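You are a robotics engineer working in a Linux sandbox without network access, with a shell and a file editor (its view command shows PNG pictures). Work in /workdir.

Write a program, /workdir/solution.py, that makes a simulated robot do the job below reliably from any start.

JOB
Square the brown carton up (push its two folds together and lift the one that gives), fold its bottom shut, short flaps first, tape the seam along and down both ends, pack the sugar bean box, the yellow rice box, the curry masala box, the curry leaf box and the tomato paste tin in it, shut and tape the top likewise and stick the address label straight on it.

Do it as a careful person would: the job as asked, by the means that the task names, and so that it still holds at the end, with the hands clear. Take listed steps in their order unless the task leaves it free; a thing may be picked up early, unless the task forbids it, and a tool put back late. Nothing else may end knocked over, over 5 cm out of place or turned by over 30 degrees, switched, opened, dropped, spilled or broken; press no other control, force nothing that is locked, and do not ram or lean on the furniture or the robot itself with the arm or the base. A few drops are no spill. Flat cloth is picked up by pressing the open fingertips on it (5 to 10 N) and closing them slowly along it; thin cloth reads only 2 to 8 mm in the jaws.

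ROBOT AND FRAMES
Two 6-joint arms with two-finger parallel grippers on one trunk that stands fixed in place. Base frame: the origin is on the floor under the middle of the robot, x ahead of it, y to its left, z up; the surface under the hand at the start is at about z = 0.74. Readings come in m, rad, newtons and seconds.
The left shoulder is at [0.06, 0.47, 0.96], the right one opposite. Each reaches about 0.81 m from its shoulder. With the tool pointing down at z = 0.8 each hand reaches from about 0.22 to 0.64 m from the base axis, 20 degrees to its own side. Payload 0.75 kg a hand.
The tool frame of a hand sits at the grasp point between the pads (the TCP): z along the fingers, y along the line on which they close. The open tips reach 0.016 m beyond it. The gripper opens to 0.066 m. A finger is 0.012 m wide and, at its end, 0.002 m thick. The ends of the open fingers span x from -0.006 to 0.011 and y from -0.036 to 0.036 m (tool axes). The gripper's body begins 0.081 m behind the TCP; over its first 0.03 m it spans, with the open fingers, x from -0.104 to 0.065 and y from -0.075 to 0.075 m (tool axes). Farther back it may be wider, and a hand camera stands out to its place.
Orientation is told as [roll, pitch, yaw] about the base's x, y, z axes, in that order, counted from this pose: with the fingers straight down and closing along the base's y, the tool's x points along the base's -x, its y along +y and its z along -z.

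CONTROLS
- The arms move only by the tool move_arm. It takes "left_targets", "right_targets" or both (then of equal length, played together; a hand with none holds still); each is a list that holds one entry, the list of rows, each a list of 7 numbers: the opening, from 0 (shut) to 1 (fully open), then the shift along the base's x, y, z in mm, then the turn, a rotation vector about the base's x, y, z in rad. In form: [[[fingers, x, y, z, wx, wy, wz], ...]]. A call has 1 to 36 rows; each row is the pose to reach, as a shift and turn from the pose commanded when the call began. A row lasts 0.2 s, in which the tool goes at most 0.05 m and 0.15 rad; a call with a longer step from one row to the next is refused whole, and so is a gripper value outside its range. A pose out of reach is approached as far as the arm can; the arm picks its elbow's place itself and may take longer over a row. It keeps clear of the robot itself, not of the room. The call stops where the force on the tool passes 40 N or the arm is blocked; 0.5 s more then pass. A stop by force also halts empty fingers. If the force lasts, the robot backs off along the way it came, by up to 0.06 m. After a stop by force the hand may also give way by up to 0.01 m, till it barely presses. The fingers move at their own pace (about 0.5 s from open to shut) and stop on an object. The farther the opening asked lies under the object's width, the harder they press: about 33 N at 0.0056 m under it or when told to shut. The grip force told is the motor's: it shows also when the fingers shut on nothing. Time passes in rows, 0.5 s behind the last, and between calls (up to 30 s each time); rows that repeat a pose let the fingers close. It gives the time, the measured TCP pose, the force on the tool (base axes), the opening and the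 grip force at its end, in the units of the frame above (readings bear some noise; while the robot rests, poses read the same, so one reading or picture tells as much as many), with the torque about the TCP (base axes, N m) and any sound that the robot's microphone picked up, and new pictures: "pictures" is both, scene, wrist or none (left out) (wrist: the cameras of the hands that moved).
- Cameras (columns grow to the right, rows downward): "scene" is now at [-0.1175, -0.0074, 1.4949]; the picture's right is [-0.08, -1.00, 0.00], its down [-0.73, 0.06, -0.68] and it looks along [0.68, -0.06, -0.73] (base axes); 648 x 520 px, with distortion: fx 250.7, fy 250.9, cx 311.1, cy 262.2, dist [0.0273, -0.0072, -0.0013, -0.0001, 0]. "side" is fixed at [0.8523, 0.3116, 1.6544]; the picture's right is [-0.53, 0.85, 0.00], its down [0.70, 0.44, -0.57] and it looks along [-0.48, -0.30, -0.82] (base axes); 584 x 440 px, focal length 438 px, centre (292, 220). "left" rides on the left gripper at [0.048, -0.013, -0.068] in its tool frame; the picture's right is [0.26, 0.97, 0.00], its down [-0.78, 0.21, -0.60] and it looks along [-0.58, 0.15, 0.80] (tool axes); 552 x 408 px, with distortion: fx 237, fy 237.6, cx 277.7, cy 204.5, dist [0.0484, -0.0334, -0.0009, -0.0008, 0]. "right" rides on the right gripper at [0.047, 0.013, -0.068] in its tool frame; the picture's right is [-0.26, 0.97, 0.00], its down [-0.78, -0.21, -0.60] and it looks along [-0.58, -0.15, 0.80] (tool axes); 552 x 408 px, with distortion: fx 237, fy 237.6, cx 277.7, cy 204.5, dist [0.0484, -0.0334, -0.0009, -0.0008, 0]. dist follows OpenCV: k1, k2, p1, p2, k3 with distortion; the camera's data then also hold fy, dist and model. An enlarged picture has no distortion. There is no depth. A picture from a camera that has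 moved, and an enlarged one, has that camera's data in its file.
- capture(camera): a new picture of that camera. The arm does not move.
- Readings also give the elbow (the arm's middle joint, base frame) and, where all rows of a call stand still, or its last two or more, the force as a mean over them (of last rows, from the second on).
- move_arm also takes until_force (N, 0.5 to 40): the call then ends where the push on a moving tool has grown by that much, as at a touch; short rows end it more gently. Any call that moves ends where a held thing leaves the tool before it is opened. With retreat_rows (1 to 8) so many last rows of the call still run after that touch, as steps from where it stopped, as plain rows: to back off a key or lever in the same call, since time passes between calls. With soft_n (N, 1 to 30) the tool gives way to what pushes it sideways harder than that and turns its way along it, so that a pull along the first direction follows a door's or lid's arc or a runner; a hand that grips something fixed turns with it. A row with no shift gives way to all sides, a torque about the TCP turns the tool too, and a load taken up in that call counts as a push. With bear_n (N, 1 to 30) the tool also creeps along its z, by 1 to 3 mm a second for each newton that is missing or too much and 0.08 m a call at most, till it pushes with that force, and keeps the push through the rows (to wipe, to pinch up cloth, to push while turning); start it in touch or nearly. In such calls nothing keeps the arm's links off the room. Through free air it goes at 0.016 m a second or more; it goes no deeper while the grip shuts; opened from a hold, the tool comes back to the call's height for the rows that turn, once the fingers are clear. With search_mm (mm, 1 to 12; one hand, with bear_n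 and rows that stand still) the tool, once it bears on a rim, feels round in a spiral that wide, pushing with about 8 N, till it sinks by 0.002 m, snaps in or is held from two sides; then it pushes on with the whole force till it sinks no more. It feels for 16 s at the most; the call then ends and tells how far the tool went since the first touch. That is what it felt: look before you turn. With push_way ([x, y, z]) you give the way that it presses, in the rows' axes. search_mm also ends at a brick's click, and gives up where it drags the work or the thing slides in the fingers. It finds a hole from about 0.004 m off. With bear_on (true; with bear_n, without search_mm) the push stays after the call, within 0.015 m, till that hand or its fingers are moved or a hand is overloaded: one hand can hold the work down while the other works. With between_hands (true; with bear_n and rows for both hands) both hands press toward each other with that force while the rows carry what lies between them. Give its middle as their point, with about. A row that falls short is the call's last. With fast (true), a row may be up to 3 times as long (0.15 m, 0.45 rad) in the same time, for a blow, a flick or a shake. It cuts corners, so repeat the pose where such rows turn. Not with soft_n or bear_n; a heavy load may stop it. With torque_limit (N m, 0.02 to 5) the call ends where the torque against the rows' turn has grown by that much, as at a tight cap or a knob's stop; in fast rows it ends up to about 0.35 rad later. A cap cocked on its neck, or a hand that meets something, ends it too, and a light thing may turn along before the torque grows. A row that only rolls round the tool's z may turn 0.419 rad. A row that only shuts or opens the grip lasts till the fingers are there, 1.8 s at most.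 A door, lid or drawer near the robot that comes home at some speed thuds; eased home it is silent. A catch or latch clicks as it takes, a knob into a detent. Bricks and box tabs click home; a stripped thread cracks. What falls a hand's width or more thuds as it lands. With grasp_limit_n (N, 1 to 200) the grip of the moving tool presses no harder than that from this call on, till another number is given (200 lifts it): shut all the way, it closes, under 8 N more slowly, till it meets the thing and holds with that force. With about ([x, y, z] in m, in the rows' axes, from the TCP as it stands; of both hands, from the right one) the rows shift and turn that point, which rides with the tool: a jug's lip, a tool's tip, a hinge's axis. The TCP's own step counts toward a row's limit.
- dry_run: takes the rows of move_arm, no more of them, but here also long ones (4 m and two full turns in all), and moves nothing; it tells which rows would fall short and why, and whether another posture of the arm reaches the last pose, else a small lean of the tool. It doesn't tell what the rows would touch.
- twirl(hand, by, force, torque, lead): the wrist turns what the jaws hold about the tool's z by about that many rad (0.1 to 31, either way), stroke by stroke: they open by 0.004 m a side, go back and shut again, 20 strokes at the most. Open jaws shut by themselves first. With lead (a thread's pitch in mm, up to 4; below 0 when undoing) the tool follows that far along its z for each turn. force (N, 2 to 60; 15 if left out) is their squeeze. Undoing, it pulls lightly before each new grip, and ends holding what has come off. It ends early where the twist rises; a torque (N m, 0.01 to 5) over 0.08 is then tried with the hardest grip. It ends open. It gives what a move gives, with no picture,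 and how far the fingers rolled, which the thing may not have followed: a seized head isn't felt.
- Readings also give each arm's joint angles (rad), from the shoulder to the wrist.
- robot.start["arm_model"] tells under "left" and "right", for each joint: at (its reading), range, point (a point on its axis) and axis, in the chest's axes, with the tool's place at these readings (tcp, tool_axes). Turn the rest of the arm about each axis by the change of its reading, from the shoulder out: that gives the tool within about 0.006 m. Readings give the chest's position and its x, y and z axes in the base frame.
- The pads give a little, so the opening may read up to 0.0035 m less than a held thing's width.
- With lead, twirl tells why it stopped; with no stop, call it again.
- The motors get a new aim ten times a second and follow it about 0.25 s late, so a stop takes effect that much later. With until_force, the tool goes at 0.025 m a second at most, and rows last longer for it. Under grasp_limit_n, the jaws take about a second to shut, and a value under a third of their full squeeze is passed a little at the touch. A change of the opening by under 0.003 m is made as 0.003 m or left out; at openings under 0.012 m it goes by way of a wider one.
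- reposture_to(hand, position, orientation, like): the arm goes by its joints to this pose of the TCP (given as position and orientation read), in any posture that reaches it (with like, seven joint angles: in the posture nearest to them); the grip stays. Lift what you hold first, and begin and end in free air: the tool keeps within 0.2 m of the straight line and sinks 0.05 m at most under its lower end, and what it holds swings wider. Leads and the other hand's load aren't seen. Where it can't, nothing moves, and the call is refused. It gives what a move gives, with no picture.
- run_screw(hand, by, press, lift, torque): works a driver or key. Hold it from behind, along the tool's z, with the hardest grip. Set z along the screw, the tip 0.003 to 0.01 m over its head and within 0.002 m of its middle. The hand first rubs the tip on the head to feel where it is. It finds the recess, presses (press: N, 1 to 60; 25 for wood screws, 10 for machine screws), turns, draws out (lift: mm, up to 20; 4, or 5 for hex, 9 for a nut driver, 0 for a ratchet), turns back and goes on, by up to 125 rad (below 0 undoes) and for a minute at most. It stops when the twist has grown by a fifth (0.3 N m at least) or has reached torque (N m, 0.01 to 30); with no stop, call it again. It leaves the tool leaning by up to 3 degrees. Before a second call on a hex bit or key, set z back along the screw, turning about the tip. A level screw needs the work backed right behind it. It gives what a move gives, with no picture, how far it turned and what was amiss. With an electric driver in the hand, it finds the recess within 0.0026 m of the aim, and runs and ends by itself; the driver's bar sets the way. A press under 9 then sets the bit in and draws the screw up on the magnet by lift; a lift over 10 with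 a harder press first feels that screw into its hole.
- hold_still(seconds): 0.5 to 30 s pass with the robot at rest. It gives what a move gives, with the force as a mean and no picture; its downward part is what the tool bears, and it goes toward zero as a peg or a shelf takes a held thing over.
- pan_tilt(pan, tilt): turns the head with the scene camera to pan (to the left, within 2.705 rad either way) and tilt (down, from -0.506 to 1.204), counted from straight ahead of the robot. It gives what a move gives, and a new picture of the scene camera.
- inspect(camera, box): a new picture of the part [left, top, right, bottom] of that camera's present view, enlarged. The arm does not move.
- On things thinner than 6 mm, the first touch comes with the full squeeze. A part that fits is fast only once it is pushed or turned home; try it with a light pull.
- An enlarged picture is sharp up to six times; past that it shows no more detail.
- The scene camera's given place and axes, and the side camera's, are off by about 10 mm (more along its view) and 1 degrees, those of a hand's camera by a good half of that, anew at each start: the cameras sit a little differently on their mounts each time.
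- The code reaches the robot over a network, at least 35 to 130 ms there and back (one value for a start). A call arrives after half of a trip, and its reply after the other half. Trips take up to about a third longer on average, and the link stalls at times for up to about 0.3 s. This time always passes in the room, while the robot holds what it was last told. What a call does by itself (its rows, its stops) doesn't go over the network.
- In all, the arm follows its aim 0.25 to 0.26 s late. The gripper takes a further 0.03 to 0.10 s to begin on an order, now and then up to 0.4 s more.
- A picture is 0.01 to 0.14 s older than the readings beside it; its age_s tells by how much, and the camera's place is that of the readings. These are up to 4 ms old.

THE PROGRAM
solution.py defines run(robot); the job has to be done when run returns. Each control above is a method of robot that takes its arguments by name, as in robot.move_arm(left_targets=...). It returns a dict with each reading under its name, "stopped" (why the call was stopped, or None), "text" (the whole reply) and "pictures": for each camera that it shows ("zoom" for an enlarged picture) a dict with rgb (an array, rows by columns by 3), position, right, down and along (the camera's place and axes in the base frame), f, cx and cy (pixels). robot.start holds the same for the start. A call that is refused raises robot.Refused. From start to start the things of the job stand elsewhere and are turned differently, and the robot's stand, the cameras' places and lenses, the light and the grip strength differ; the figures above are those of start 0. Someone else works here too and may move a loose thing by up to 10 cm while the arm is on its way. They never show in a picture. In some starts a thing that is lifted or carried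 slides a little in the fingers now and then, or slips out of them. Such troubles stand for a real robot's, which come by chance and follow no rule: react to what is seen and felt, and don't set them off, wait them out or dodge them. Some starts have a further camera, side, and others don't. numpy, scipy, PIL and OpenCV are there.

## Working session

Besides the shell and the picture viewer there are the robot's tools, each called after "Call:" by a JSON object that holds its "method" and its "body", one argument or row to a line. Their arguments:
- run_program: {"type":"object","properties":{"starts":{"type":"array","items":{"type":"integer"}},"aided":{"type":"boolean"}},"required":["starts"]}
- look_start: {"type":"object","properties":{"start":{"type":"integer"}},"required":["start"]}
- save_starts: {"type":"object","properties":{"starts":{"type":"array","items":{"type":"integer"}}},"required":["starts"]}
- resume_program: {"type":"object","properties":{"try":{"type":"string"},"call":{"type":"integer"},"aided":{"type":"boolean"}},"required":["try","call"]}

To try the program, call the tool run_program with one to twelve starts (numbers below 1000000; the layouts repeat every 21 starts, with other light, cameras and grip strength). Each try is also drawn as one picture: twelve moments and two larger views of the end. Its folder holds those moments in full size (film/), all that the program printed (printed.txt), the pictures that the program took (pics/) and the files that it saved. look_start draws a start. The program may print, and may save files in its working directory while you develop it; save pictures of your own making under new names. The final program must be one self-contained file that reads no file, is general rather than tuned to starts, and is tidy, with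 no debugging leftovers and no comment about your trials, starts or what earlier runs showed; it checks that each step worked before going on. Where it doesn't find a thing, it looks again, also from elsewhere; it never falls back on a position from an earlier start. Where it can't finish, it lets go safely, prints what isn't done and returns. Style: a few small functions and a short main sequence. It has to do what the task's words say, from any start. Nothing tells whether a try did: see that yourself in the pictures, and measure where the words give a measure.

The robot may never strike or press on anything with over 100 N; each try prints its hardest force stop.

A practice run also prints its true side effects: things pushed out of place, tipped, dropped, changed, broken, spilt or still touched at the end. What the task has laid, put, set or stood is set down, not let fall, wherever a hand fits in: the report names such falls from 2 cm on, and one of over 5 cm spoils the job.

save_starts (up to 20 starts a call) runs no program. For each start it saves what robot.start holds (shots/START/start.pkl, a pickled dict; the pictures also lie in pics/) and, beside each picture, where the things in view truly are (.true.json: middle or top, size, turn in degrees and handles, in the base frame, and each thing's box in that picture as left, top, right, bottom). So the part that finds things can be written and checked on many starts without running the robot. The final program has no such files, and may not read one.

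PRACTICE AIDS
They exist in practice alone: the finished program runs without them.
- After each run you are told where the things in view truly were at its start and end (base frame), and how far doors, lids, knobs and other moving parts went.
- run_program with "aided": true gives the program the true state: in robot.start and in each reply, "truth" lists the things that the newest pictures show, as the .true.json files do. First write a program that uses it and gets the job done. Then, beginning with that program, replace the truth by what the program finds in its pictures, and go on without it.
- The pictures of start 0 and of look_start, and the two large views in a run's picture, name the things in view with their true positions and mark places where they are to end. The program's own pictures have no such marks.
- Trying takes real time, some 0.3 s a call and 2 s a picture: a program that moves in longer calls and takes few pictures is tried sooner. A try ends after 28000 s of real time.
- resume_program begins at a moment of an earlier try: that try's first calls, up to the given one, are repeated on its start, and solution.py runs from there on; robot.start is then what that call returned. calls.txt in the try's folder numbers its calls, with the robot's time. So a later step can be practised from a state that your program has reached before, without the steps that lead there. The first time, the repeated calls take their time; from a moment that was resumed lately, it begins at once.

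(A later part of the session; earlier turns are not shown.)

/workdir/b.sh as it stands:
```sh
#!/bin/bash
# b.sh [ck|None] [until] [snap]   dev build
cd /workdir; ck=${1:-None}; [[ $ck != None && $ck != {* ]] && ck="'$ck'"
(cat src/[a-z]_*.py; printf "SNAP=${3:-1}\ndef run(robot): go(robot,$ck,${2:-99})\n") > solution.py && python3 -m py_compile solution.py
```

View /workdir/tmp/m.png

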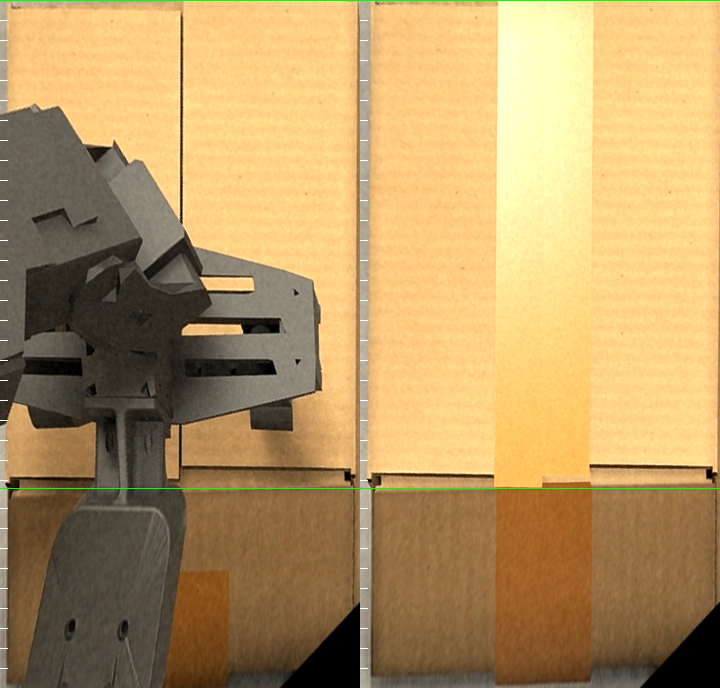

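```bash
cd /workdir && sed -i 's/-0\.046/-0.04/g' src/e_tape.py && grep -n "\-0.04," src/e_tape.py | cut -c1-120; L=runs/074_start11/log.txt; grep -n "" $L | sed -n '/^[0-9]*:  49[0-9] /,$p' | cut -d: -f2- | cut -c1-170 | head -50; sed -n '500,508p' runs/074_start11/calls.txt | cut -c1-220; cat runs/074_start11/printed.txt | tail -3 | cut -c1-300
```

```text
8:BEFORE_WALL = (-0.016, -0.04, 3)
9:ON_FAR_WALL = ((0.016, -0.04, 3), (0.016, -0.012, 3))
85:        self.origin = self.axes @ vec(-0.04, 0, 0.006)
159:    p, R = gun.upright(box, -0.04, -0.04, 3)
162:    rig.go(gun.arm, *gun.upright(box, -0.04, -0.04, 3), speed=0.1, free=True)
  490 (0.274, -0.008, 45) [-1. -1. -0.] [-3. -6. -4.] 
  491 (0.266, -0.016, 58) [-1. -2. -1.] [-4. -7. -3.] 
  492 (0.248, -0.016, 58) [ 3. -2.  1.] [ 6.  7. -6.] 
  493 (0.229, -0.018, 58) [14.  1. -1.] [10.  6. -5.] r
  494 (0.229, -0.035, 58) [13.  1. -4.] [ 6. -0. -1.] r
[495]  text: ['heard: snap, rip']
  495 (0.229, -0.058, 57) [13.  1. -5.] [ 6. -0. -1.] r
  496 (0.23, -0.058, 50) [11.  2. -0.] [ 8.  6. -6.] 
[497]  text: ['heard: snap']
  497 (0.231, -0.058, 44) [10.  3.  4.] [ 7.  6. -4.] 
  498 (0.234, -0.058, 38) [11.  4.  5.] [ 7.  4. -4.] 
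  499 (0.238, -0.058, 32) [12.  5.  6.] [ 7.  6. -2.] 
  500 (0.29, -0.045, 35) [-0. -2. -2.] [-3. -6. -4.] 
  501 (0.31, 0.03, 50) [-0. -1. -2.] [-4. -7. -4.] 
[505]  STOP stopped in row 17 (right hand): the held thing left the tool; the commanded pose is now the measured one
[505] TROUBLE stopped in row 17 (right hand): the held thing left the tool; the commanded pose is now the measured one tape_shut:1442 put_back:1343 sweep:362
[505]  l p[0.333 0.419 1.049] dp[ 3 -1 -1] dR[-0.1  0.2  0.1] f[0 1 2] w0.0658 q[ 0.2 -0.3  1.9  0.   1.5  0.2]
[505]  r p[ 0.409 -0.399  1.042] dp[0 0 0] dR[0. 0. 0.] f[2 0 1] w0.0 q[ 0.2 -0.5  2.3 -0.   0.5 -2.6]
[506]  fbf=90 ftf=90 ktf=90 lbf=90 ltf=90 lw=89 ([0.36, -0.12, 0.792], 158.0, 90)
see closing [ 0.3855 -0.0405] [158.8  90.3  85.4] 0.95 
[510]  ftf=90 ltf=90 ([0.36, -0.12, 0.792], 158.0, 90)
[517] held fbf=90 ftf=90 kbf=90 ktf=90 kw=91 ltf=90 rbf=90 rtf=90 ([0.36, -0.12, 0.792], 158.0, 90)
[517]  l p[ 0.404 -0.     0.858] dp[ 2 -3  1] dR[-0.9  0.1  0.4] f[1 0 8] w0.0 q[0.7 0.8 1.2 0.8 1.  1.6]
[517]  r p[ 0.369 -0.083  0.858] dp[1 0 0] dR[-0.1 -0.1 -0.3] f[0 0 3] w0.0 q[0.8 0.4 2.  0.9 0.3 1.9]
see closing [ 0.3856 -0.0405] [158.7  91.4  85.4] 0.95 
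[522]  ftf=90 ltf=90 ([0.36, -0.12, 0.792], 158.0, 90)
[526] hold l p[ 0.309 -0.013  0.861] dp[ 2 -3 16] dR[-1.2 -0.9 -0. ] f[-5  4 22] w0.0655 q[ 1.2  0.6  1.4 -0.3  0.9 -2.2]
[544] pinch r p[ 0.309 -0.338  0.768] dp[ 1  0 -1] dR[-0.3  0.1  0. ] f[-3 -1  0] w0.0217 q[ 0.5  0.3  2.4 -0.   0.5 -2.7]
[553]  STOP stopped in row 4 (right hand): the force on the tool passed its limit at 47 N (the readings are from after the stop); the commande
[553] TROUBLE stopped in row 4 (right hand): the force on the tool passed its limit at 47 N (the readings are from after the take:1309
[553]  l p[ 0.309 -0.013  0.861] dp[ 2 -4 16] dR[-1.5 -1.2  0. ] f[-1  2  4] w0.0661 q[ 1.2  0.6  1.4 -0.3  0.9 -2.2]
[553]  r p[ 0.244 -0.331  0.789] dp[0 0 0] dR[0. 0. 0.] f[3 2 4] w0.0528 q[ 0.4  0.5  2.1 -2.9 -1.2 -2.9]
[554]  fbf=90 ftf=90 kbf=90 ktf=90 kw=91 rbf=90 rtf=90 rw=89 ([0.362, -0.123, 0.792], 159.0, 90)
[566] pinch r p[ 0.284 -0.33   0.768] dp[ 0  1 -1] dR[-0.   0.4 -0.1] f[-2 -1  2] w0.0217 q[ 0.6  0.2  2.4  0.   0.5 -2.6]
[573] REFUSED reposture_to it found no way there; nothing moved
[576]  text: ["right hand : row 13 (row 13: the arm would meet the robot's body; short by 0.012 m and 0.035 rad)"]
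[577]  text: ["right hand : row 1 (row 1: the arm would meet the robot's body; short by 0.018 m and 0.017 rad)"]
[578]  text: ["right hand : row 1 (row 1: the arm would meet the robot's body; short by 0.03 m and 0.017 rad)"]
[579]  text: ["right hand : row 1 (row 1: the arm would meet the robot's body; short by 0.042 m and 0.035 rad)"]
[579] TROUBLE a pose was out of reach take:1309
[579]  l p[ 0.309 -0.014  0.861] dp[ 2 -4 17] dR[-1.6 -1.3 -0. ] f[-1  1  0] w0.0658 q[ 1.2  0.6  1.4 -0.3  0.9 -2.2]
[579]  r p[ 0.201 -0.325  0.817] dp[0 0 0] dR[0. 0. 0.] f[0 0 2] w0.0528 q[ 0.5  0.3  2.3 -2.8 -1.2 -2.9]
[580]  fbf=90 ftf=90 kbf=90 ktf=90 kw=91 rbf=90 rtf=90 rw=89 ([0.362, -0.123, 0.792], 159.0, 90)
[593] pinch r p[ 0.232 -0.329  0.767] dp[-2 -2 -2] dR[-0.2  0.5  0.3] f[0 0 3] w0.0217 q[ 0.7  0.2  2.6  0.   0.4 -2.5]
[594]  STOP stopped in row 5 (right hand): the force on the tool passed its limit at 40 N (the readings are from after the stop); the commande
[594]  text: ["right hand : row 5 (row 5: the arm would meet the robot's body; short by 0.011 m and 0.0 rad)"]
[594] TROUBLE stopped in row 5 (right hand): the force on the tool passed its limit at 40 N (the readings are from after the take:1302 slide:1277
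[594]  l p[ 0.309 -0.014  0.861] dp[ 2 -4 17] dR[-1.6 -1.3 -0. ] f[0 0 0] w0.0658 q[ 1.2  0.6  1.4 -0.3  0.9 -2.2]
[594]  r p[ 0.225 -0.325  0.771] dp[0 0 0] dR[0. 0. 0.] f[ 2 -1 -2] w0.0217 q[ 0.7  0.1  2.6 -0.   0.3 -2.4]
[595]  fbf=90 ftf=89 kbf=90 ktf=90 kw=91 rbf=90 rtf=90 rw=89 ([0.362, -0.123, 0.792], 159.0, 90)
500 912.7 s move_arm
501 915.5 s move_arm
502 917.0 s move_arm
503 919.0 s reposture_to
504 922.0 s move_arm
505 926.5 s move_arm
506 926.5 s capture
507 927.9 s move_arm
508 929.2 s move_arm
FAILED taping the top stopped in row 5 (right hand): the force on the tool passed its limit at 40 N (the readings are from after the stop); the commanded pose is now the measured one
```

```bash
cd /workdir && ls runs/074_start11/pics | grep -E "^(50[5-9]|54[0-9]|55[0-4])" | tr '\n' ' '; python3 - <<'E'
import cv2,glob,numpy as np
fs=[glob.glob(f'runs/074_start11/pics/{n}_scene.png') for n in ('506','554')]
print(fs)
cv2.imwrite('tmp/m.png',np.hstack([cv2.resize(cv2.imread(f[0])[150:470,250:620],None,fx=1.7,fy=1.7) for f in fs if f]))
E
ls runs/074_start11 | grep -v "pkl\|png"; sed -n '/^class Eyes/,/^def /p' src/c_eyes.py
```

```text
507_zoom.json 507_zoom.png [[], []]
calls.txt
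film
log.txt
pics
printed.txt
solution.py
class Eyes:
    """The cameras, with their true places as far as they are known."""

    def __init__(self, rig):
        self.rig = rig
        self.whole = View(rig.robot.start['pictures']['scene'])
        self.white = {'scene': table_colour([self.whole])}
        self.fix = {name: np.zeros(6) for name in ('scene', 'left', 'right')}
        self.mount = {}
        for arm in rig.arms:
            view = View(rig.robot.start['pictures'][arm.name])
            self.mount[arm.name] = (arm.read_R.T @ (view.position - arm.read_p), arm.read_R.T @ view.axes)

    def on_head(self, view, fix):
        return view.placed(view.position + fix[:3], turn(fix[3:]) @ view.axes)

    def on_hand(self, view, name, p, R, fix):
        position, axes = self.mount[name]
        return view.placed(p + R @ (position + fix[:3]), R @ turn(fix[3:]) @ axes)

    def scene(self, at=SPOT, half=0.3):
        """The scene camera's view, enlarged to so many metres either side of a point."""
        whole = self.on_head(self.whole, self.fix['scene'])
        middle, reach = whole.project(at), half * whole.scale(at) * whole.size / whole.size[0]
        box = np.r_[np.maximum(middle - reach, 0), np.minimum(middle + reach, whole.size)]
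        view = View(self.rig.call('inspect', camera='scene', box=[int(b) for b in box])['pictures']['zoom'])
        return self.on_head(view, self.fix['scene']).balance(self.white['scene'])

    def hand(self, arm):
        view = View(self.rig.call('capture', camera=arm.name)['pictures'][arm.name])
        view = self.on_hand(view, arm.name, arm.p, arm.R, self.fix[arm.name])
        return view.balance(self.white[arm.name]) if arm.name in self.white else view

    def aimed(self, arm, target, along, distance, up):
        """The tool pose at which the hand's camera looks at a point."""
        position, axes = self.mount[arm.name]
        R = tool(along, -up) @ axes.T
        return target - distance * unit(along) - R @ position, R

    def glance(self, arm, at, along, distance):
        """A place as a hand sees it."""
        self.rig.sweep(arm, joints_for(arm.side, *self.aimed(arm, at, along, distance, arm.outward(at))))
        view = self.hand(arm)
        self.rig.park(arm)
        return view

    def from_above(self, at):
        """A place as the nearer free hand sees it, beyond its fingers."""
        arm = min(self.rig.arms, key=lambda arm: (not self.rig.parked(arm), arm.side * (at[1] + 0.05)))
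        out = arm.outward(at)
        lean = np.interp((at - arm.shoulder) @ out, (0.2, 0.5), (-0.35, 0.2))
        return self.glance(arm, at - 0.08 * out, lean * out - Z, 0.4)

    def seek(self, name, find, half, *stages):
        """What find(view, place) gives first, looking at each stage's places from the head and then from a hand."""
        for places in stages:
            for look, at in itertools.product((lambda at: self.scene(at, half), self.from_above), places):
                found = find(look(at), at)
                if found is not None:
                    return found
        raise Failed(f'the {name} was not found')


def survey(rig, eyes, arm, middle, dice, count=12):Traceback (most recent call last):
  File "<stdin>", line 4, in <module>
    return _nx.concatenate(arrs, 1, dtype=dtype, casting=casting)
           ~~~~~~~~~~~~~~~^^^^^^^^^^^^^^^^^^^^^^^^^^^^^^^^^^^^^^^
ValueError: need at least one array to concatenate
```

View /workdir/tmp/m.png

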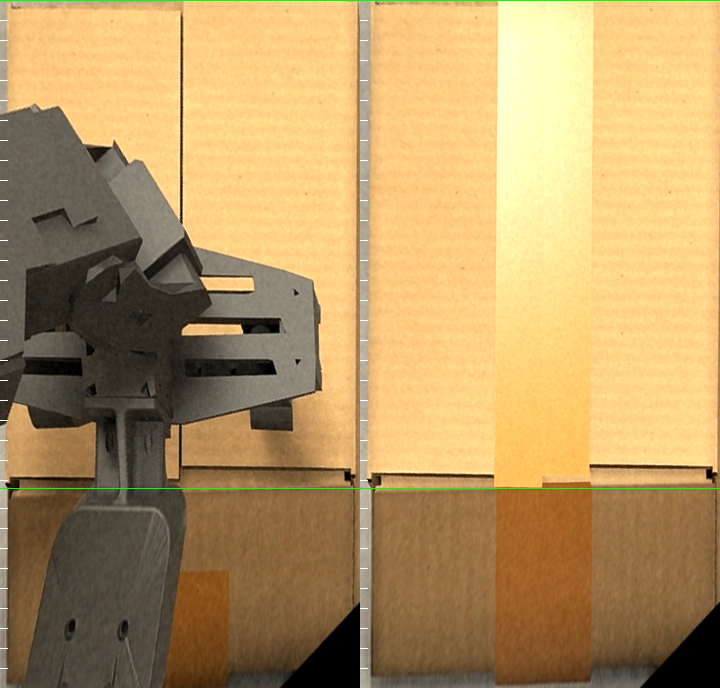

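```bash
cd /workdir && ls runs/074_start11/pics | tail -22 | grep png | tr '\n' ' '; ls runs/074_start11/film | tr '\n' ' '; ls runs/074_start11/*.png | grep -v "fit\|gun\|tape\|wall"; python3 - <<'E'
import cv2,glob,numpy as np
fs=sorted(glob.glob('runs/074_start11/pics/*_scene.png')); print(fs[-6:])
cv2.imwrite('tmp/m.png',np.hstack([cv2.resize(cv2.imread(f)[170:490,250:620],None,fx=1.7,fy=1.7) for f in (fs[-4],fs[-1])]))
E
```

```text
587_zoom.png 588_zoom.png 589_zoom.png 601_zoom.png 606_scene.png 612_zoom.png 623_zoom.png 633_scene.png 639_zoom.png 648_scene.png 649_scene.png 00_0s.png 01_38s.png 02_86s.png 03_138s.png 04_198s.png 05_311s.png 06_435s.png 07_657s.png 08_769s.png 09_889s.png 10_1050s.png 11_1072s.png runs/074_start11/film.png
['runs/074_start11/pics/489_scene.png', 'runs/074_start11/pics/557_scene.png', 'runs/074_start11/pics/606_scene.png', 'runs/074_start11/pics/633_scene.png', 'runs/074_start11/pics/648_scene.png', 'runs/074_start11/pics/649_scene.png']
```

View /workdir/tmp/m.png

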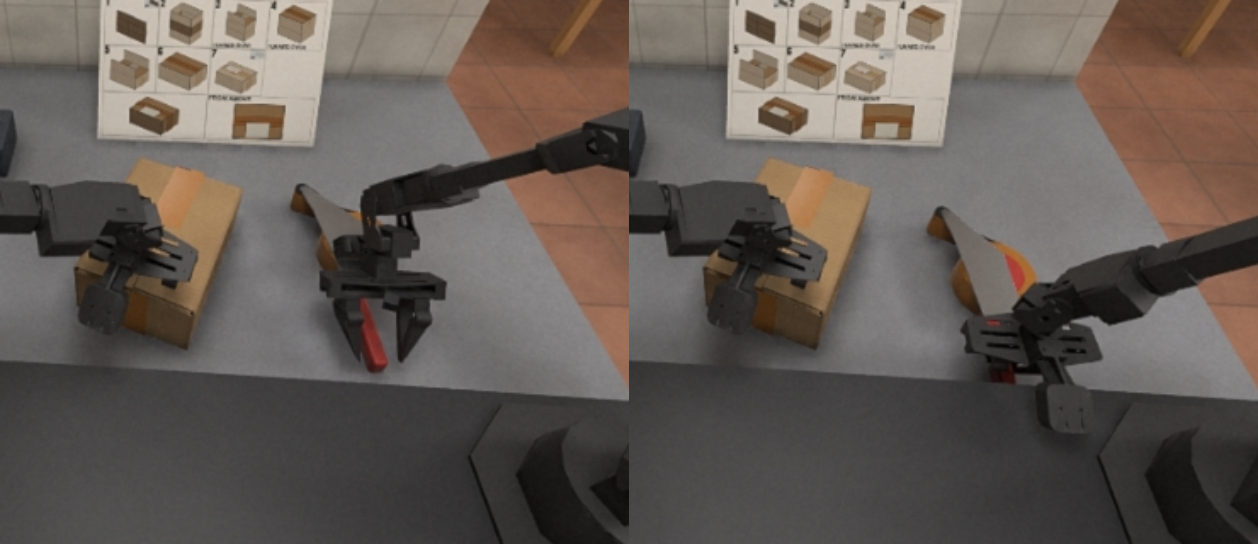

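```bash
cd /workdir && ./b.sh None 99 0 && tail -2 solution.py
```

```text
SNAP=0
def run(robot): go(robot,None,99)
```

Call:
{"method": "run_program", "body": {
  "starts": [25,27,30,31,34,35,36,37,38,39,40],
  "aided": true
}}

```text
start 25: the program ran to its end; ended at 169 s after 123 calls; force stops 0; side effects: none; picture: runs/080_start25/film.png
truly, at the start (base frame, m): brown carton middle [0.34, -0.025, 0.742], turned -70.0 degrees; sugar bean box middle [0.268, 0.277, 0.761], turned 145.0 degrees; brown carton inside top [0.298, -0.04, 0.828], turned -70.0 degrees; yellow rice box middle [0.376, 0.425, 0.761], turned -30.0 degrees; curry masala box middle [0.588, 0.07, 0.755], turned 70.0 degrees; curry leaf box middle [0.427, 0.285, 0.754], turned -133.0 degrees; tomato paste tin middle [0.271, -0.335, 0.759], turned -90.0 degrees; address label middle [0.56, 0.312, 0.815], turned -76.0 degrees; label feeder middle [0.586, 0.318, 0.777], turned -76.0 degrees; brown carton left top flap middle [0.412, 0.039, 0.749], turned to 0.0 degrees (shut 90.0, open 0.0); brown carton left bottom flap middle [0.243, -0.022, 0.749], turned to 0.0 degrees (shut 90.0, open 0.0); brown carton front bottom flap middle [0.251, -0.056, 0.742], turned to 0.0 degrees (shut 90.0, open 0.0); brown carton left wall middle [0.328, 0.008, 0.749], turned to 2.0 degrees (shut 90.0, open 0.0); brown carton back bottom flap middle [0.308, -0.216, 0.752], turned to 0.0 degrees (shut 90.0, open 0.0); brown carton front top flap middle [0.428, 0.007, 0.742], turned to 0.0 degrees (shut 90.0, open 0.0); brown carton back wall middle [0.397, -0.185, 0.752], turned to 178.0 degrees (shut 90.0, open 0.0)
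truly, at the end (base frame, m): brown carton middle [0.388, 0.011, 0.742], turned -78.0 degrees; sugar bean box middle [0.268, 0.277, 0.761], turned 145.0 degrees; brown carton inside top [0.344, 0.002, 0.828], turned -78.0 degrees; yellow rice box middle [0.376, 0.425, 0.761], turned -30.0 degrees; curry masala box middle [0.588, 0.07, 0.755], turned 70.0 degrees; curry leaf box middle [0.427, 0.285, 0.754], turned -133.0 degrees; tomato paste tin middle [0.271, -0.335, 0.759], turned -90.0 degrees; address label middle [0.56, 0.312, 0.815], turned -76.0 degrees; red tape gun middle [0.378, -0.417, 0.769], turned 9.0 degrees; brown carton left wall middle [0.362, 0.135, 0.828], turned to 93.2 degrees (shut 90.0, open 0.0); brown carton left top flap middle [0.45, 0.154, 0.828], turned to 0.0 degrees (shut 90.0, open 0.0); brown carton right bottom flap middle [0.324, -0.122, 0.828], turned to -0.0 degrees (shut 90.0, open 0.0); brown carton left bottom flap middle [0.274, 0.116, 0.828], turned to 0.0 degrees (shut 90.0, open 0.0); label feeder middle [0.586, 0.318, 0.777], turned -76.0 degrees; brown carton right wall middle [0.412, -0.103, 0.829], turned to 93.2 degrees (shut 90.0, open 0.0); brown carton back wall middle [0.386, 0.02, 0.915], turned to 86.8 degrees (shut 90.0, open 0.0)
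truly, parts that move: brown carton left top flap turns from 90 (shut) to 0 (open) degrees: 0 at the start, 0 to 0 on the way, 0 at the end; brown carton left bottom flap turns from 90 (shut) to 0 (open) degrees: 0 at the start, 0 to 0 on the way, 0 at the end; brown carton front bottom flap turns from 90 (shut) to 0 (open) degrees: 0 at the start, 0 to 0 on the way, 0 at the end; brown carton left wall turns from 90 (shut) to 0 (open) degrees: 2 at the start, 2 to 135 on the way, 93.2 at the end; brown carton back bottom flap turns from 90 (shut) to 0 (open) degrees: 0 at the start, 0 to 0.2 on the way, 0.2 at the end; brown carton front top flap turns from 90 (shut) to 0 (open) degrees: 0 at the start, 0 to 0 on the way, 0 at the end; brown carton back wall turns from 90 (shut) to 0 (open) degrees: 178 at the start, 45 to 178 on the way, 86.8 at the end; brown carton right bottom flap turns from 90 (shut) to 0 (open) degrees: -0 at the start, -0 to -0 on the way, -0 at the end
FAILED standing it up the left hand cannot reach [0.19 0.1  0.86]

start 27: the program ran to its end; ended at 142 s after 113 calls; force stops 0; side effects: none; picture: runs/080_start27/film.png
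truly, at the start (base frame, m): brown carton middle [0.37, -0.054, 0.742], turned -84.0 degrees; sugar bean box middle [0.46, 0.331, 0.761], turned -103.0 degrees; brown carton inside top [0.325, -0.058, 0.828], turned -84.0 degrees; yellow rice box middle [0.297, 0.207, 0.761], turned -29.0 degrees; curry masala box middle [0.44, 0.176, 0.755], turned 24.0 degrees; curry leaf box middle [0.283, 0.305, 0.754], turned -5.0 degrees; tomato paste tin middle [0.26, -0.394, 0.759], turned -61.0 degrees; address label middle [0.645, 0.067, 0.815], turned -51.0 degrees; brown carton left wall middle [0.366, -0.019, 0.749], turned to 2.0 degrees (shut 90.0, open 0.0); brown carton front bottom flap middle [0.276, -0.063, 0.742], turned to 0.0 degrees (shut 90.0, open 0.0); brown carton left bottom flap middle [0.277, -0.028, 0.749], turned to 0.0 degrees (shut 90.0, open 0.0); brown carton back wall middle [0.386, -0.223, 0.752], turned to 178.0 degrees (shut 90.0, open 0.0); brown carton back bottom flap middle [0.293, -0.232, 0.752], turned to 0.0 degrees (shut 90.0, open 0.0); brown carton front top flap middle [0.463, -0.045, 0.742], turned to 0.0 degrees (shut 90.0, open 0.0); brown carton left top flap middle [0.456, -0.011, 0.749], turned to 0.0 degrees (shut 90.0, open 0.0); brown carton back top flap middle [0.479, -0.214, 0.752], turned to 0.0 degrees (shut 90.0, open 0.0)
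truly, at the end (base frame, m): brown carton middle [0.379, -0.082, 0.742], turned -82.0 degrees; sugar bean box middle [0.46, 0.331, 0.761], turned -103.0 degrees; brown carton inside top [0.335, -0.088, 0.828], turned -82.0 degrees; yellow rice box middle [0.297, 0.207, 0.761], turned -29.0 degrees; curry masala box middle [0.44, 0.176, 0.755], turned 24.0 degrees; curry leaf box middle [0.283, 0.305, 0.754], turned -5.0 degrees; tomato paste tin middle [0.26, -0.394, 0.759], turned -61.0 degrees; address label middle [0.645, 0.067, 0.815], turned -51.0 degrees; brown carton right bottom flap middle [0.305, -0.21, 0.828], turned to -0.0 degrees (shut 90.0, open 0.0); brown carton right wall middle [0.394, -0.199, 0.829], turned to 93.2 degrees (shut 90.0, open 0.0); red tape gun middle [0.496, -0.447, 0.769], turned 35.0 degrees; brown carton right top flap middle [0.484, -0.187, 0.828], turned to -0.0 degrees (shut 90.0, open 0.0); brown carton back bottom flap middle [0.285, -0.085, 0.915], turned to 0.2 degrees (shut 90.0, open 0.0); brown carton back wall middle [0.378, -0.073, 0.915], turned to 86.8 degrees (shut 90.0, open 0.0); brown carton back top flap middle [0.471, -0.061, 0.915], turned to 0.2 degrees (shut 90.0, open 0.0); brown carton left wall middle [0.362, 0.043, 0.828], turned to 93.2 degrees (shut 90.0, open 0.0)
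truly, parts that move: brown carton left wall turns from 90 (shut) to 0 (open) degrees: 2 at the start, 2 to 135 on the way, 93.2 at the end; brown carton front bottom flap turns from 90 (shut) to 0 (open) degrees: 0 at the start, 0 to 0 on the way, 0 at the end; brown carton left bottom flap turns from 90 (shut) to 0 (open) degrees: 0 at the start, 0 to 0 on the way, 0 at the end; brown carton back wall turns from 90 (shut) to 0 (open) degrees: 178 at the start, 45 to 178 on the way, 86.8 at the end; brown carton back bottom flap turns from 90 (shut) to 0 (open) degrees: 0 at the start, 0 to 0.2 on the way, 0.2 at the end; brown carton front top flap turns from 90 (shut) to 0 (open) degrees: 0 at the start, 0 to 0 on the way, 0 at the end; brown carton left top flap turns from 90 (shut) to 0 (open) degrees: 0 at the start, 0 to 0 on the way, 0 at the end; brown carton back top flap turns from 90 (shut) to 0 (open) degrees: 0 at the start, 0 to 0.2 on the way, 0.2 at the end
FAILED standing it up the left hand cannot reach [0.19 0.02 0.86]

start 30: the program ran to its end; ended at 648 s after 385 calls; force stops 2, the hardest at 51 N; side effects: pk carton left is still touched; picture: runs/080_start30/film.png
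truly, at the start (base frame, m): brown carton middle [0.499, 0.017, 0.742], turned -96.0 degrees; sugar bean box middle [0.403, 0.212, 0.761], turned 164.0 degrees; brown carton inside top [0.455, 0.022, 0.828], turned -96.0 degrees; yellow rice box middle [0.307, 0.378, 0.761], turned 59.0 degrees; curry masala box middle [0.444, 0.353, 0.755], turned -50.0 degrees; curry leaf box middle [0.578, 0.324, 0.754], turned 99.0 degrees; tomato paste tin middle [0.314, -0.283, 0.759], turned -123.0 degrees; address label middle [0.688, 0.211, 0.815], turned -108.0 degrees; brown carton front bottom flap middle [0.406, 0.028, 0.742], turned to 0.0 degrees (shut 90.0, open 0.0); brown carton back bottom flap middle [0.387, -0.141, 0.752], turned to 0.0 degrees (shut 90.0, open 0.0); brown carton left bottom flap middle [0.414, 0.062, 0.749], turned to 0.0 degrees (shut 90.0, open 0.0); brown carton back wall middle [0.481, -0.151, 0.752], turned to 178.0 degrees (shut 90.0, open 0.0); brown carton left wall middle [0.503, 0.052, 0.749], turned to 2.0 degrees (shut 90.0, open 0.0); brown carton left top flap middle [0.592, 0.043, 0.749], turned to 0.0 degrees (shut 90.0, open 0.0); brown carton front top flap middle [0.593, 0.007, 0.742], turned to 0.0 degrees (shut 90.0, open 0.0); brown carton back top flap middle [0.574, -0.162, 0.752], turned to 0.0 degrees (shut 90.0, open 0.0)
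truly, at the end (base frame, m): brown carton middle [0.296, -0.09, 0.876], turned -9.0 degrees; sugar bean box middle [0.576, 0.425, 0.761], turned 164.0 degrees; brown carton inside top [0.309, -0.005, 0.921], turned -9.0 degrees; yellow rice box middle [0.307, 0.378, 0.761], turned 59.0 degrees; curry masala box middle [0.444, 0.353, 0.755], turned -50.0 degrees; curry leaf box middle [0.578, 0.324, 0.754], turned 99.0 degrees; tomato paste tin middle [0.316, -0.276, 0.759], turned -125.0 degrees; address label middle [0.688, 0.211, 0.815], turned -108.0 degrees; red tape gun middle [0.337, -0.355, 0.769], turned -38.0 degrees; brown carton back wall middle [0.318, 0.082, 0.876], turned to 88.4 degrees (shut 90.0, open 0.0); brown carton front bottom flap middle [0.302, -0.048, 0.927], turned to 90.1 degrees (shut 90.0, open 0.0); brown carton back bottom flap middle [0.311, 0.039, 0.927], turned to 90.1 degrees (shut 90.0, open 0.0); brown carton front top flap middle [0.296, -0.09, 0.783], turned to 0.2 degrees (shut 90.0, open 0.0); brown carton right bottom flap middle [0.384, -0.018, 0.922], turned to 92.0 degrees (shut 90.0, open 0.0); brown carton back top flap middle [0.318, 0.083, 0.783], turned to -0.9 degrees (shut 90.0, open 0.0); brown carton right wall middle [0.427, -0.023, 0.876], turned to 91.6 degrees (shut 90.0, open 0.0)
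truly, parts that move: brown carton front bottom flap turns from 90 (shut) to 0 (open) degrees: 0 at the start, -0.8 to 90.3 on the way, 90.1 at the end; brown carton back bottom flap turns from 90 (shut) to 0 (open) degrees: 0 at the start, -1.5 to 90.3 on the way, 90.1 at the end; brown carton left bottom flap turns from 90 (shut) to 0 (open) degrees: 0 at the start, -3.8 to 148 on the way, 89.9 at the end; brown carton back wall turns from 90 (shut) to 0 (open) degrees: 178 at the start, 45 to 178 on the way, 88.4 at the end; brown carton left wall turns from 90 (shut) to 0 (open) degrees: 2 at the start, 2 to 135 on the way, 91.6 at the end; brown carton left top flap turns from 90 (shut) to 0 (open) degrees: 0 at the start, 0 to 1.2 on the way, 1 at the end; brown carton front top flap turns from 90 (shut) to 0 (open) degrees: 0 at the start, -0.2 to 3.7 on the way, 0.2 at the end; brown carton back top flap turns from 90 (shut) to 0 (open) degrees: 0 at the start, -7.3 to 1.6 on the way, -0.9 at the end
FAILED shutting and taping the bottom stopped in row 4 (right hand): the force on the tool passed its limit at 40 N (the readings are from after the stop); the commanded pose is now the measured one

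start 31: the program ran to its end; ended at 153 s after 123 calls; force stops 0; side effects: none; picture: runs/080_start31/film.png
truly, at the start (base frame, m): brown carton middle [0.336, 0.034, 0.742], turned -99.0 degrees; sugar bean box middle [0.259, 0.241, 0.761], turned 100.0 degrees; brown carton inside top [0.292, 0.041, 0.828], turned -99.0 degrees; yellow rice box middle [0.412, 0.359, 0.761], turned 23.0 degrees; curry masala box middle [0.549, 0.122, 0.755], turned -90.0 degrees; curry leaf box middle [0.425, 0.263, 0.754], turned 8.0 degrees; tomato paste tin middle [0.266, -0.374, 0.759], turned -97.0 degrees; address label middle [0.546, 0.312, 0.815], turned -83.0 degrees; brown carton front bottom flap middle [0.243, 0.049, 0.742], turned to 0.0 degrees (shut 90.0, open 0.0); brown carton left wall middle [0.341, 0.069, 0.749], turned to 2.0 degrees (shut 90.0, open 0.0); brown carton left bottom flap middle [0.252, 0.083, 0.749], turned to 0.0 degrees (shut 90.0, open 0.0); brown carton back wall middle [0.309, -0.133, 0.752], turned to 178.0 degrees (shut 90.0, open 0.0); brown carton back bottom flap middle [0.216, -0.118, 0.752], turned to 0.0 degrees (shut 90.0, open 0.0); brown carton front top flap middle [0.428, 0.019, 0.742], turned to 0.0 degrees (shut 90.0, open 0.0); brown carton left top flap middle [0.43, 0.055, 0.749], turned to 0.0 degrees (shut 90.0, open 0.0); label feeder middle [0.572, 0.315, 0.777], turned -83.0 degrees
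truly, at the end (base frame, m): brown carton middle [0.369, -0.005, 0.742], turned -89.0 degrees; sugar bean box middle [0.259, 0.241, 0.761], turned 100.0 degrees; brown carton inside top [0.324, -0.005, 0.828], turned -89.0 degrees; yellow rice box middle [0.412, 0.359, 0.761], turned 23.0 degrees; curry masala box middle [0.549, 0.122, 0.755], turned -90.0 degrees; curry leaf box middle [0.425, 0.263, 0.754], turned 8.0 degrees; tomato paste tin middle [0.266, -0.374, 0.759], turned -97.0 degrees; address label middle [0.546, 0.312, 0.815], turned -83.0 degrees; red tape gun middle [0.452, -0.355, 0.769], turned 21.0 degrees; brown carton left wall middle [0.367, 0.122, 0.828], turned to 93.2 degrees (shut 90.0, open 0.0); brown carton right bottom flap middle [0.281, -0.123, 0.828], turned to -0.0 degrees (shut 90.0, open 0.0); brown carton left bottom flap middle [0.277, 0.121, 0.828], turned to 0.0 degrees (shut 90.0, open 0.0); brown carton right wall middle [0.37, -0.122, 0.829], turned to 93.2 degrees (shut 90.0, open 0.0); label feeder middle [0.572, 0.315, 0.777], turned -83.0 degrees; brown carton left top flap middle [0.456, 0.123, 0.828], turned to 0.0 degrees (shut 90.0, open 0.0); brown carton right top flap middle [0.46, -0.12, 0.828], turned to -0.0 degrees (shut 90.0, open 0.0)
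truly, parts that move: brown carton front bottom flap turns from 90 (shut) to 0 (open) degrees: 0 at the start, 0 to 0.1 on the way, 0.1 at the end; brown carton left wall turns from 90 (shut) to 0 (open) degrees: 2 at the start, 2 to 135 on the way, 93.2 at the end; brown carton left bottom flap turns from 90 (shut) to 0 (open) degrees: 0 at the start, 0 to 0 on the way, 0 at the end; brown carton back wall turns from 90 (shut) to 0 (open) degrees: 178 at the start, 45 to 178 on the way, 86.8 at the end; brown carton back bottom flap turns from 90 (shut) to 0 (open) degrees: 0 at the start, 0 to 0.2 on the way, 0.2 at the end; brown carton front top flap turns from 90 (shut) to 0 (open) degrees: 0 at the start, 0 to 0 on the way, 0 at the end; brown carton left top flap turns from 90 (shut) to 0 (open) degrees: 0 at the start, 0 to 0 on the way, 0 at the end; brown carton back top flap turns from 90 (shut) to 0 (open) degrees: 0 at the start, 0 to 0.2 on the way, 0.2 at the end
FAILED standing it up the left hand cannot reach [0.19 0.13 0.86]

start 34: the program ran to its end; ended at 918 s after 510 calls; force stops 0; side effects: none; picture: runs/080_start34/film.png
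truly, at the start (base frame, m): brown carton middle [0.379, -0.044, 0.742], turned -91.0 degrees; sugar bean box middle [0.49, 0.284, 0.761], turned 83.0 degrees; brown carton inside top [0.335, -0.043, 0.828], turned -91.0 degrees; yellow rice box middle [0.336, 0.194, 0.761], turned 5.0 degrees; curry masala box middle [0.58, 0.117, 0.755], turned 121.0 degrees; curry leaf box middle [0.6, -0.086, 0.754], turned 79.0 degrees; tomato paste tin middle [0.289, -0.435, 0.759], turned 74.0 degrees; address label middle [0.697, 0.196, 0.815], turned -67.0 degrees; brown carton back bottom flap middle [0.283, -0.212, 0.752], turned to 0.0 degrees (shut 90.0, open 0.0); brown carton front bottom flap middle [0.285, -0.042, 0.742], turned to 0.0 degrees (shut 90.0, open 0.0); brown carton left bottom flap middle [0.29, -0.007, 0.749], turned to 0.0 degrees (shut 90.0, open 0.0); brown carton back wall middle [0.377, -0.214, 0.752], turned to 178.0 degrees (shut 90.0, open 0.0); brown carton right bottom flap middle [0.286, -0.247, 0.745], turned to -0.0 degrees (shut 90.0, open 0.0); brown carton left wall middle [0.38, -0.009, 0.749], turned to 2.0 degrees (shut 90.0, open 0.0); brown carton left top flap middle [0.47, -0.01, 0.749], turned to 0.0 degrees (shut 90.0, open 0.0); brown carton back top flap middle [0.47, -0.215, 0.752], turned to 0.0 degrees (shut 90.0, open 0.0)
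truly, at the end (base frame, m): brown carton middle [0.359, -0.117, 0.792], turned 158.0 degrees; sugar bean box middle [0.322, -0.012, 0.768], turned 73.0 degrees; brown carton inside top [0.392, -0.037, 0.748], turned 158.0 degrees; yellow rice box middle [0.391, -0.049, 0.766], turned 68.0 degrees; curry masala box middle [0.316, -0.019, 0.804], turned 69.0 degrees; curry leaf box middle [0.389, -0.009, 0.8], turned 70.0 degrees; tomato paste tin middle [0.364, -0.075, 0.805], turned 144.0 degrees; address label middle [0.4, 0.006, 0.845], turned -112.0 degrees; red tape gun middle [0.501, -0.413, 0.769], turned 24.0 degrees; brown carton front top flap middle [0.375, -0.077, 0.843], turned to 90.2 degrees (shut 90.0, open 0.0); brown carton left top flap middle [0.461, -0.067, 0.839], turned to 90.0 degrees (shut 90.0, open 0.0)
truly, parts that move: brown carton back bottom flap turns from 90 (shut) to 0 (open) degrees: 0 at the start, -1.4 to 90.3 on the way, 90 at the end; brown carton front bottom flap turns from 90 (shut) to 0 (open) degrees: 0 at the start, 0 to 90.3 on the way, 90 at the end; brown carton left bottom flap turns from 90 (shut) to 0 (open) degrees: 0 at the start, -0.9 to 151.7 on the way, 89.7 at the end; brown carton back wall turns from 90 (shut) to 0 (open) degrees: 178 at the start, 45 to 178 on the way, 92.1 at the end; brown carton right bottom flap turns from 90 (shut) to 0 (open) degrees: -0 at the start, -2.8 to 152.2 on the way, 89.7 at the end; brown carton left wall turns from 90 (shut) to 0 (open) degrees: 2 at the start, 2 to 135 on the way, 87.9 at the end; brown carton left top flap turns from 90 (shut) to 0 (open) degrees: 0 at the start, 0 to 145.7 on the way, 90 at the end; brown carton back top flap turns from 90 (shut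) to 0 (open) degrees: 0 at the start, -62.2 to 90.3 on the way, 90.3 at the end

start 35: the program ran to its end; ended at 596 s after 339 calls; force stops 0; side effects: none; picture: runs/080_start35/film.png
truly, at the start (base frame, m): brown carton middle [0.426, 0.108, 0.742], turned -92.0 degrees; sugar bean box middle [0.353, 0.316, 0.761], turned 13.0 degrees; brown carton inside top [0.381, 0.109, 0.828], turned -92.0 degrees; yellow rice box middle [0.361, 0.445, 0.761], turned 88.0 degrees; curry masala box middle [0.631, 0.117, 0.755], turned -144.0 degrees; curry leaf box middle [0.463, 0.392, 0.754], turned 88.0 degrees; tomato paste tin middle [0.258, -0.256, 0.759], turned -29.0 degrees; address label middle [0.563, 0.413, 0.815], turned -73.0 degrees; label feeder middle [0.588, 0.42, 0.777], turned -73.0 degrees; brown carton back bottom flap middle [0.328, -0.059, 0.752], turned to 0.0 degrees (shut 90.0, open 0.0); brown carton back wall middle [0.421, -0.062, 0.752], turned to 178.0 degrees (shut 90.0, open 0.0); brown carton front bottom flap middle [0.332, 0.11, 0.742], turned to 0.0 degrees (shut 90.0, open 0.0); brown carton left bottom flap middle [0.337, 0.145, 0.749], turned to 0.0 degrees (shut 90.0, open 0.0); brown carton left wall middle [0.427, 0.143, 0.749], turned to 2.0 degrees (shut 90.0, open 0.0); brown carton back top flap middle [0.515, -0.064, 0.752], turned to 0.0 degrees (shut 90.0, open 0.0); brown carton left top flap middle [0.517, 0.141, 0.749], turned to 0.0 degrees (shut 90.0, open 0.0)
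truly, at the end (base frame, m): brown carton middle [0.35, -0.108, 0.792], turned 158.0 degrees; sugar bean box middle [0.313, 0.002, 0.768], turned 67.0 degrees; brown carton inside top [0.382, -0.027, 0.748], turned 158.0 degrees; yellow rice box middle [0.38, -0.033, 0.765], turned 69.0 degrees; curry masala box middle [0.647, 0.099, 0.755], turned -144.0 degrees; curry leaf box middle [0.463, 0.392, 0.754], turned 88.0 degrees; tomato paste tin middle [0.258, -0.256, 0.759], turned -29.0 degrees; address label middle [0.563, 0.413, 0.815], turned -73.0 degrees; brown carton front top flap middle [0.341, -0.131, 0.879], turned to -34.7 degrees (shut 90.0, open 0.0); red tape gun middle [0.521, -0.307, 0.769], turned 17.0 degrees; label feeder middle [0.588, 0.42, 0.777], turned -73.0 degrees; brown carton back top flap middle [0.417, 0.079, 0.878], turned to -35.1 degrees (shut 90.0, open 0.0); brown carton left top flap middle [0.492, -0.071, 0.882], turned to 0.0 degrees (shut 90.0, open 0.0); brown carton right top flap middle [0.266, 0.018, 0.882], turned to 0.4 degrees (shut 90.0, open 0.0)
truly, parts that move: brown carton back bottom flap turns from 90 (shut) to 0 (open) degrees: 0 at the start, -1.5 to 90.3 on the way, 90.2 at the end; brown carton back wall turns from 90 (shut) to 0 (open) degrees: 178 at the start, 45 to 178 on the way, 92.2 at the end; brown carton front bottom flap turns from 90 (shut) to 0 (open) degrees: 0 at the start, -0.8 to 90.3 on the way, 90.2 at the end; brown carton left bottom flap turns from 90 (shut) to 0 (open) degrees: 0 at the start, -2.8 to 151.5 on the way, 90 at the end; brown carton left wall turns from 90 (shut) to 0 (open) degrees: 2 at the start, 2 to 135 on the way, 87.8 at the end; brown carton back top flap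 turns from 90 (shut) to 0 (open) degrees: 0 at the start, -63.2 to 1.4 on the way, -35.1 at the end; brown carton left top flap turns from 90 (shut) to 0 (open) degrees: 0 at the start, 0 to 0 on the way, 0 at the end; brown carton front top flap turns from 90 (shut) to 0 (open) degrees: 0 at the start, -63.8 to 2 on the way, -34.7 at the end
FAILED packing the goods there is no room to grip the curry masala box

start 36: the program ran to its end; ended at 276 s after 166 calls; force stops 0; side effects: none; picture: runs/080_start36/film.png
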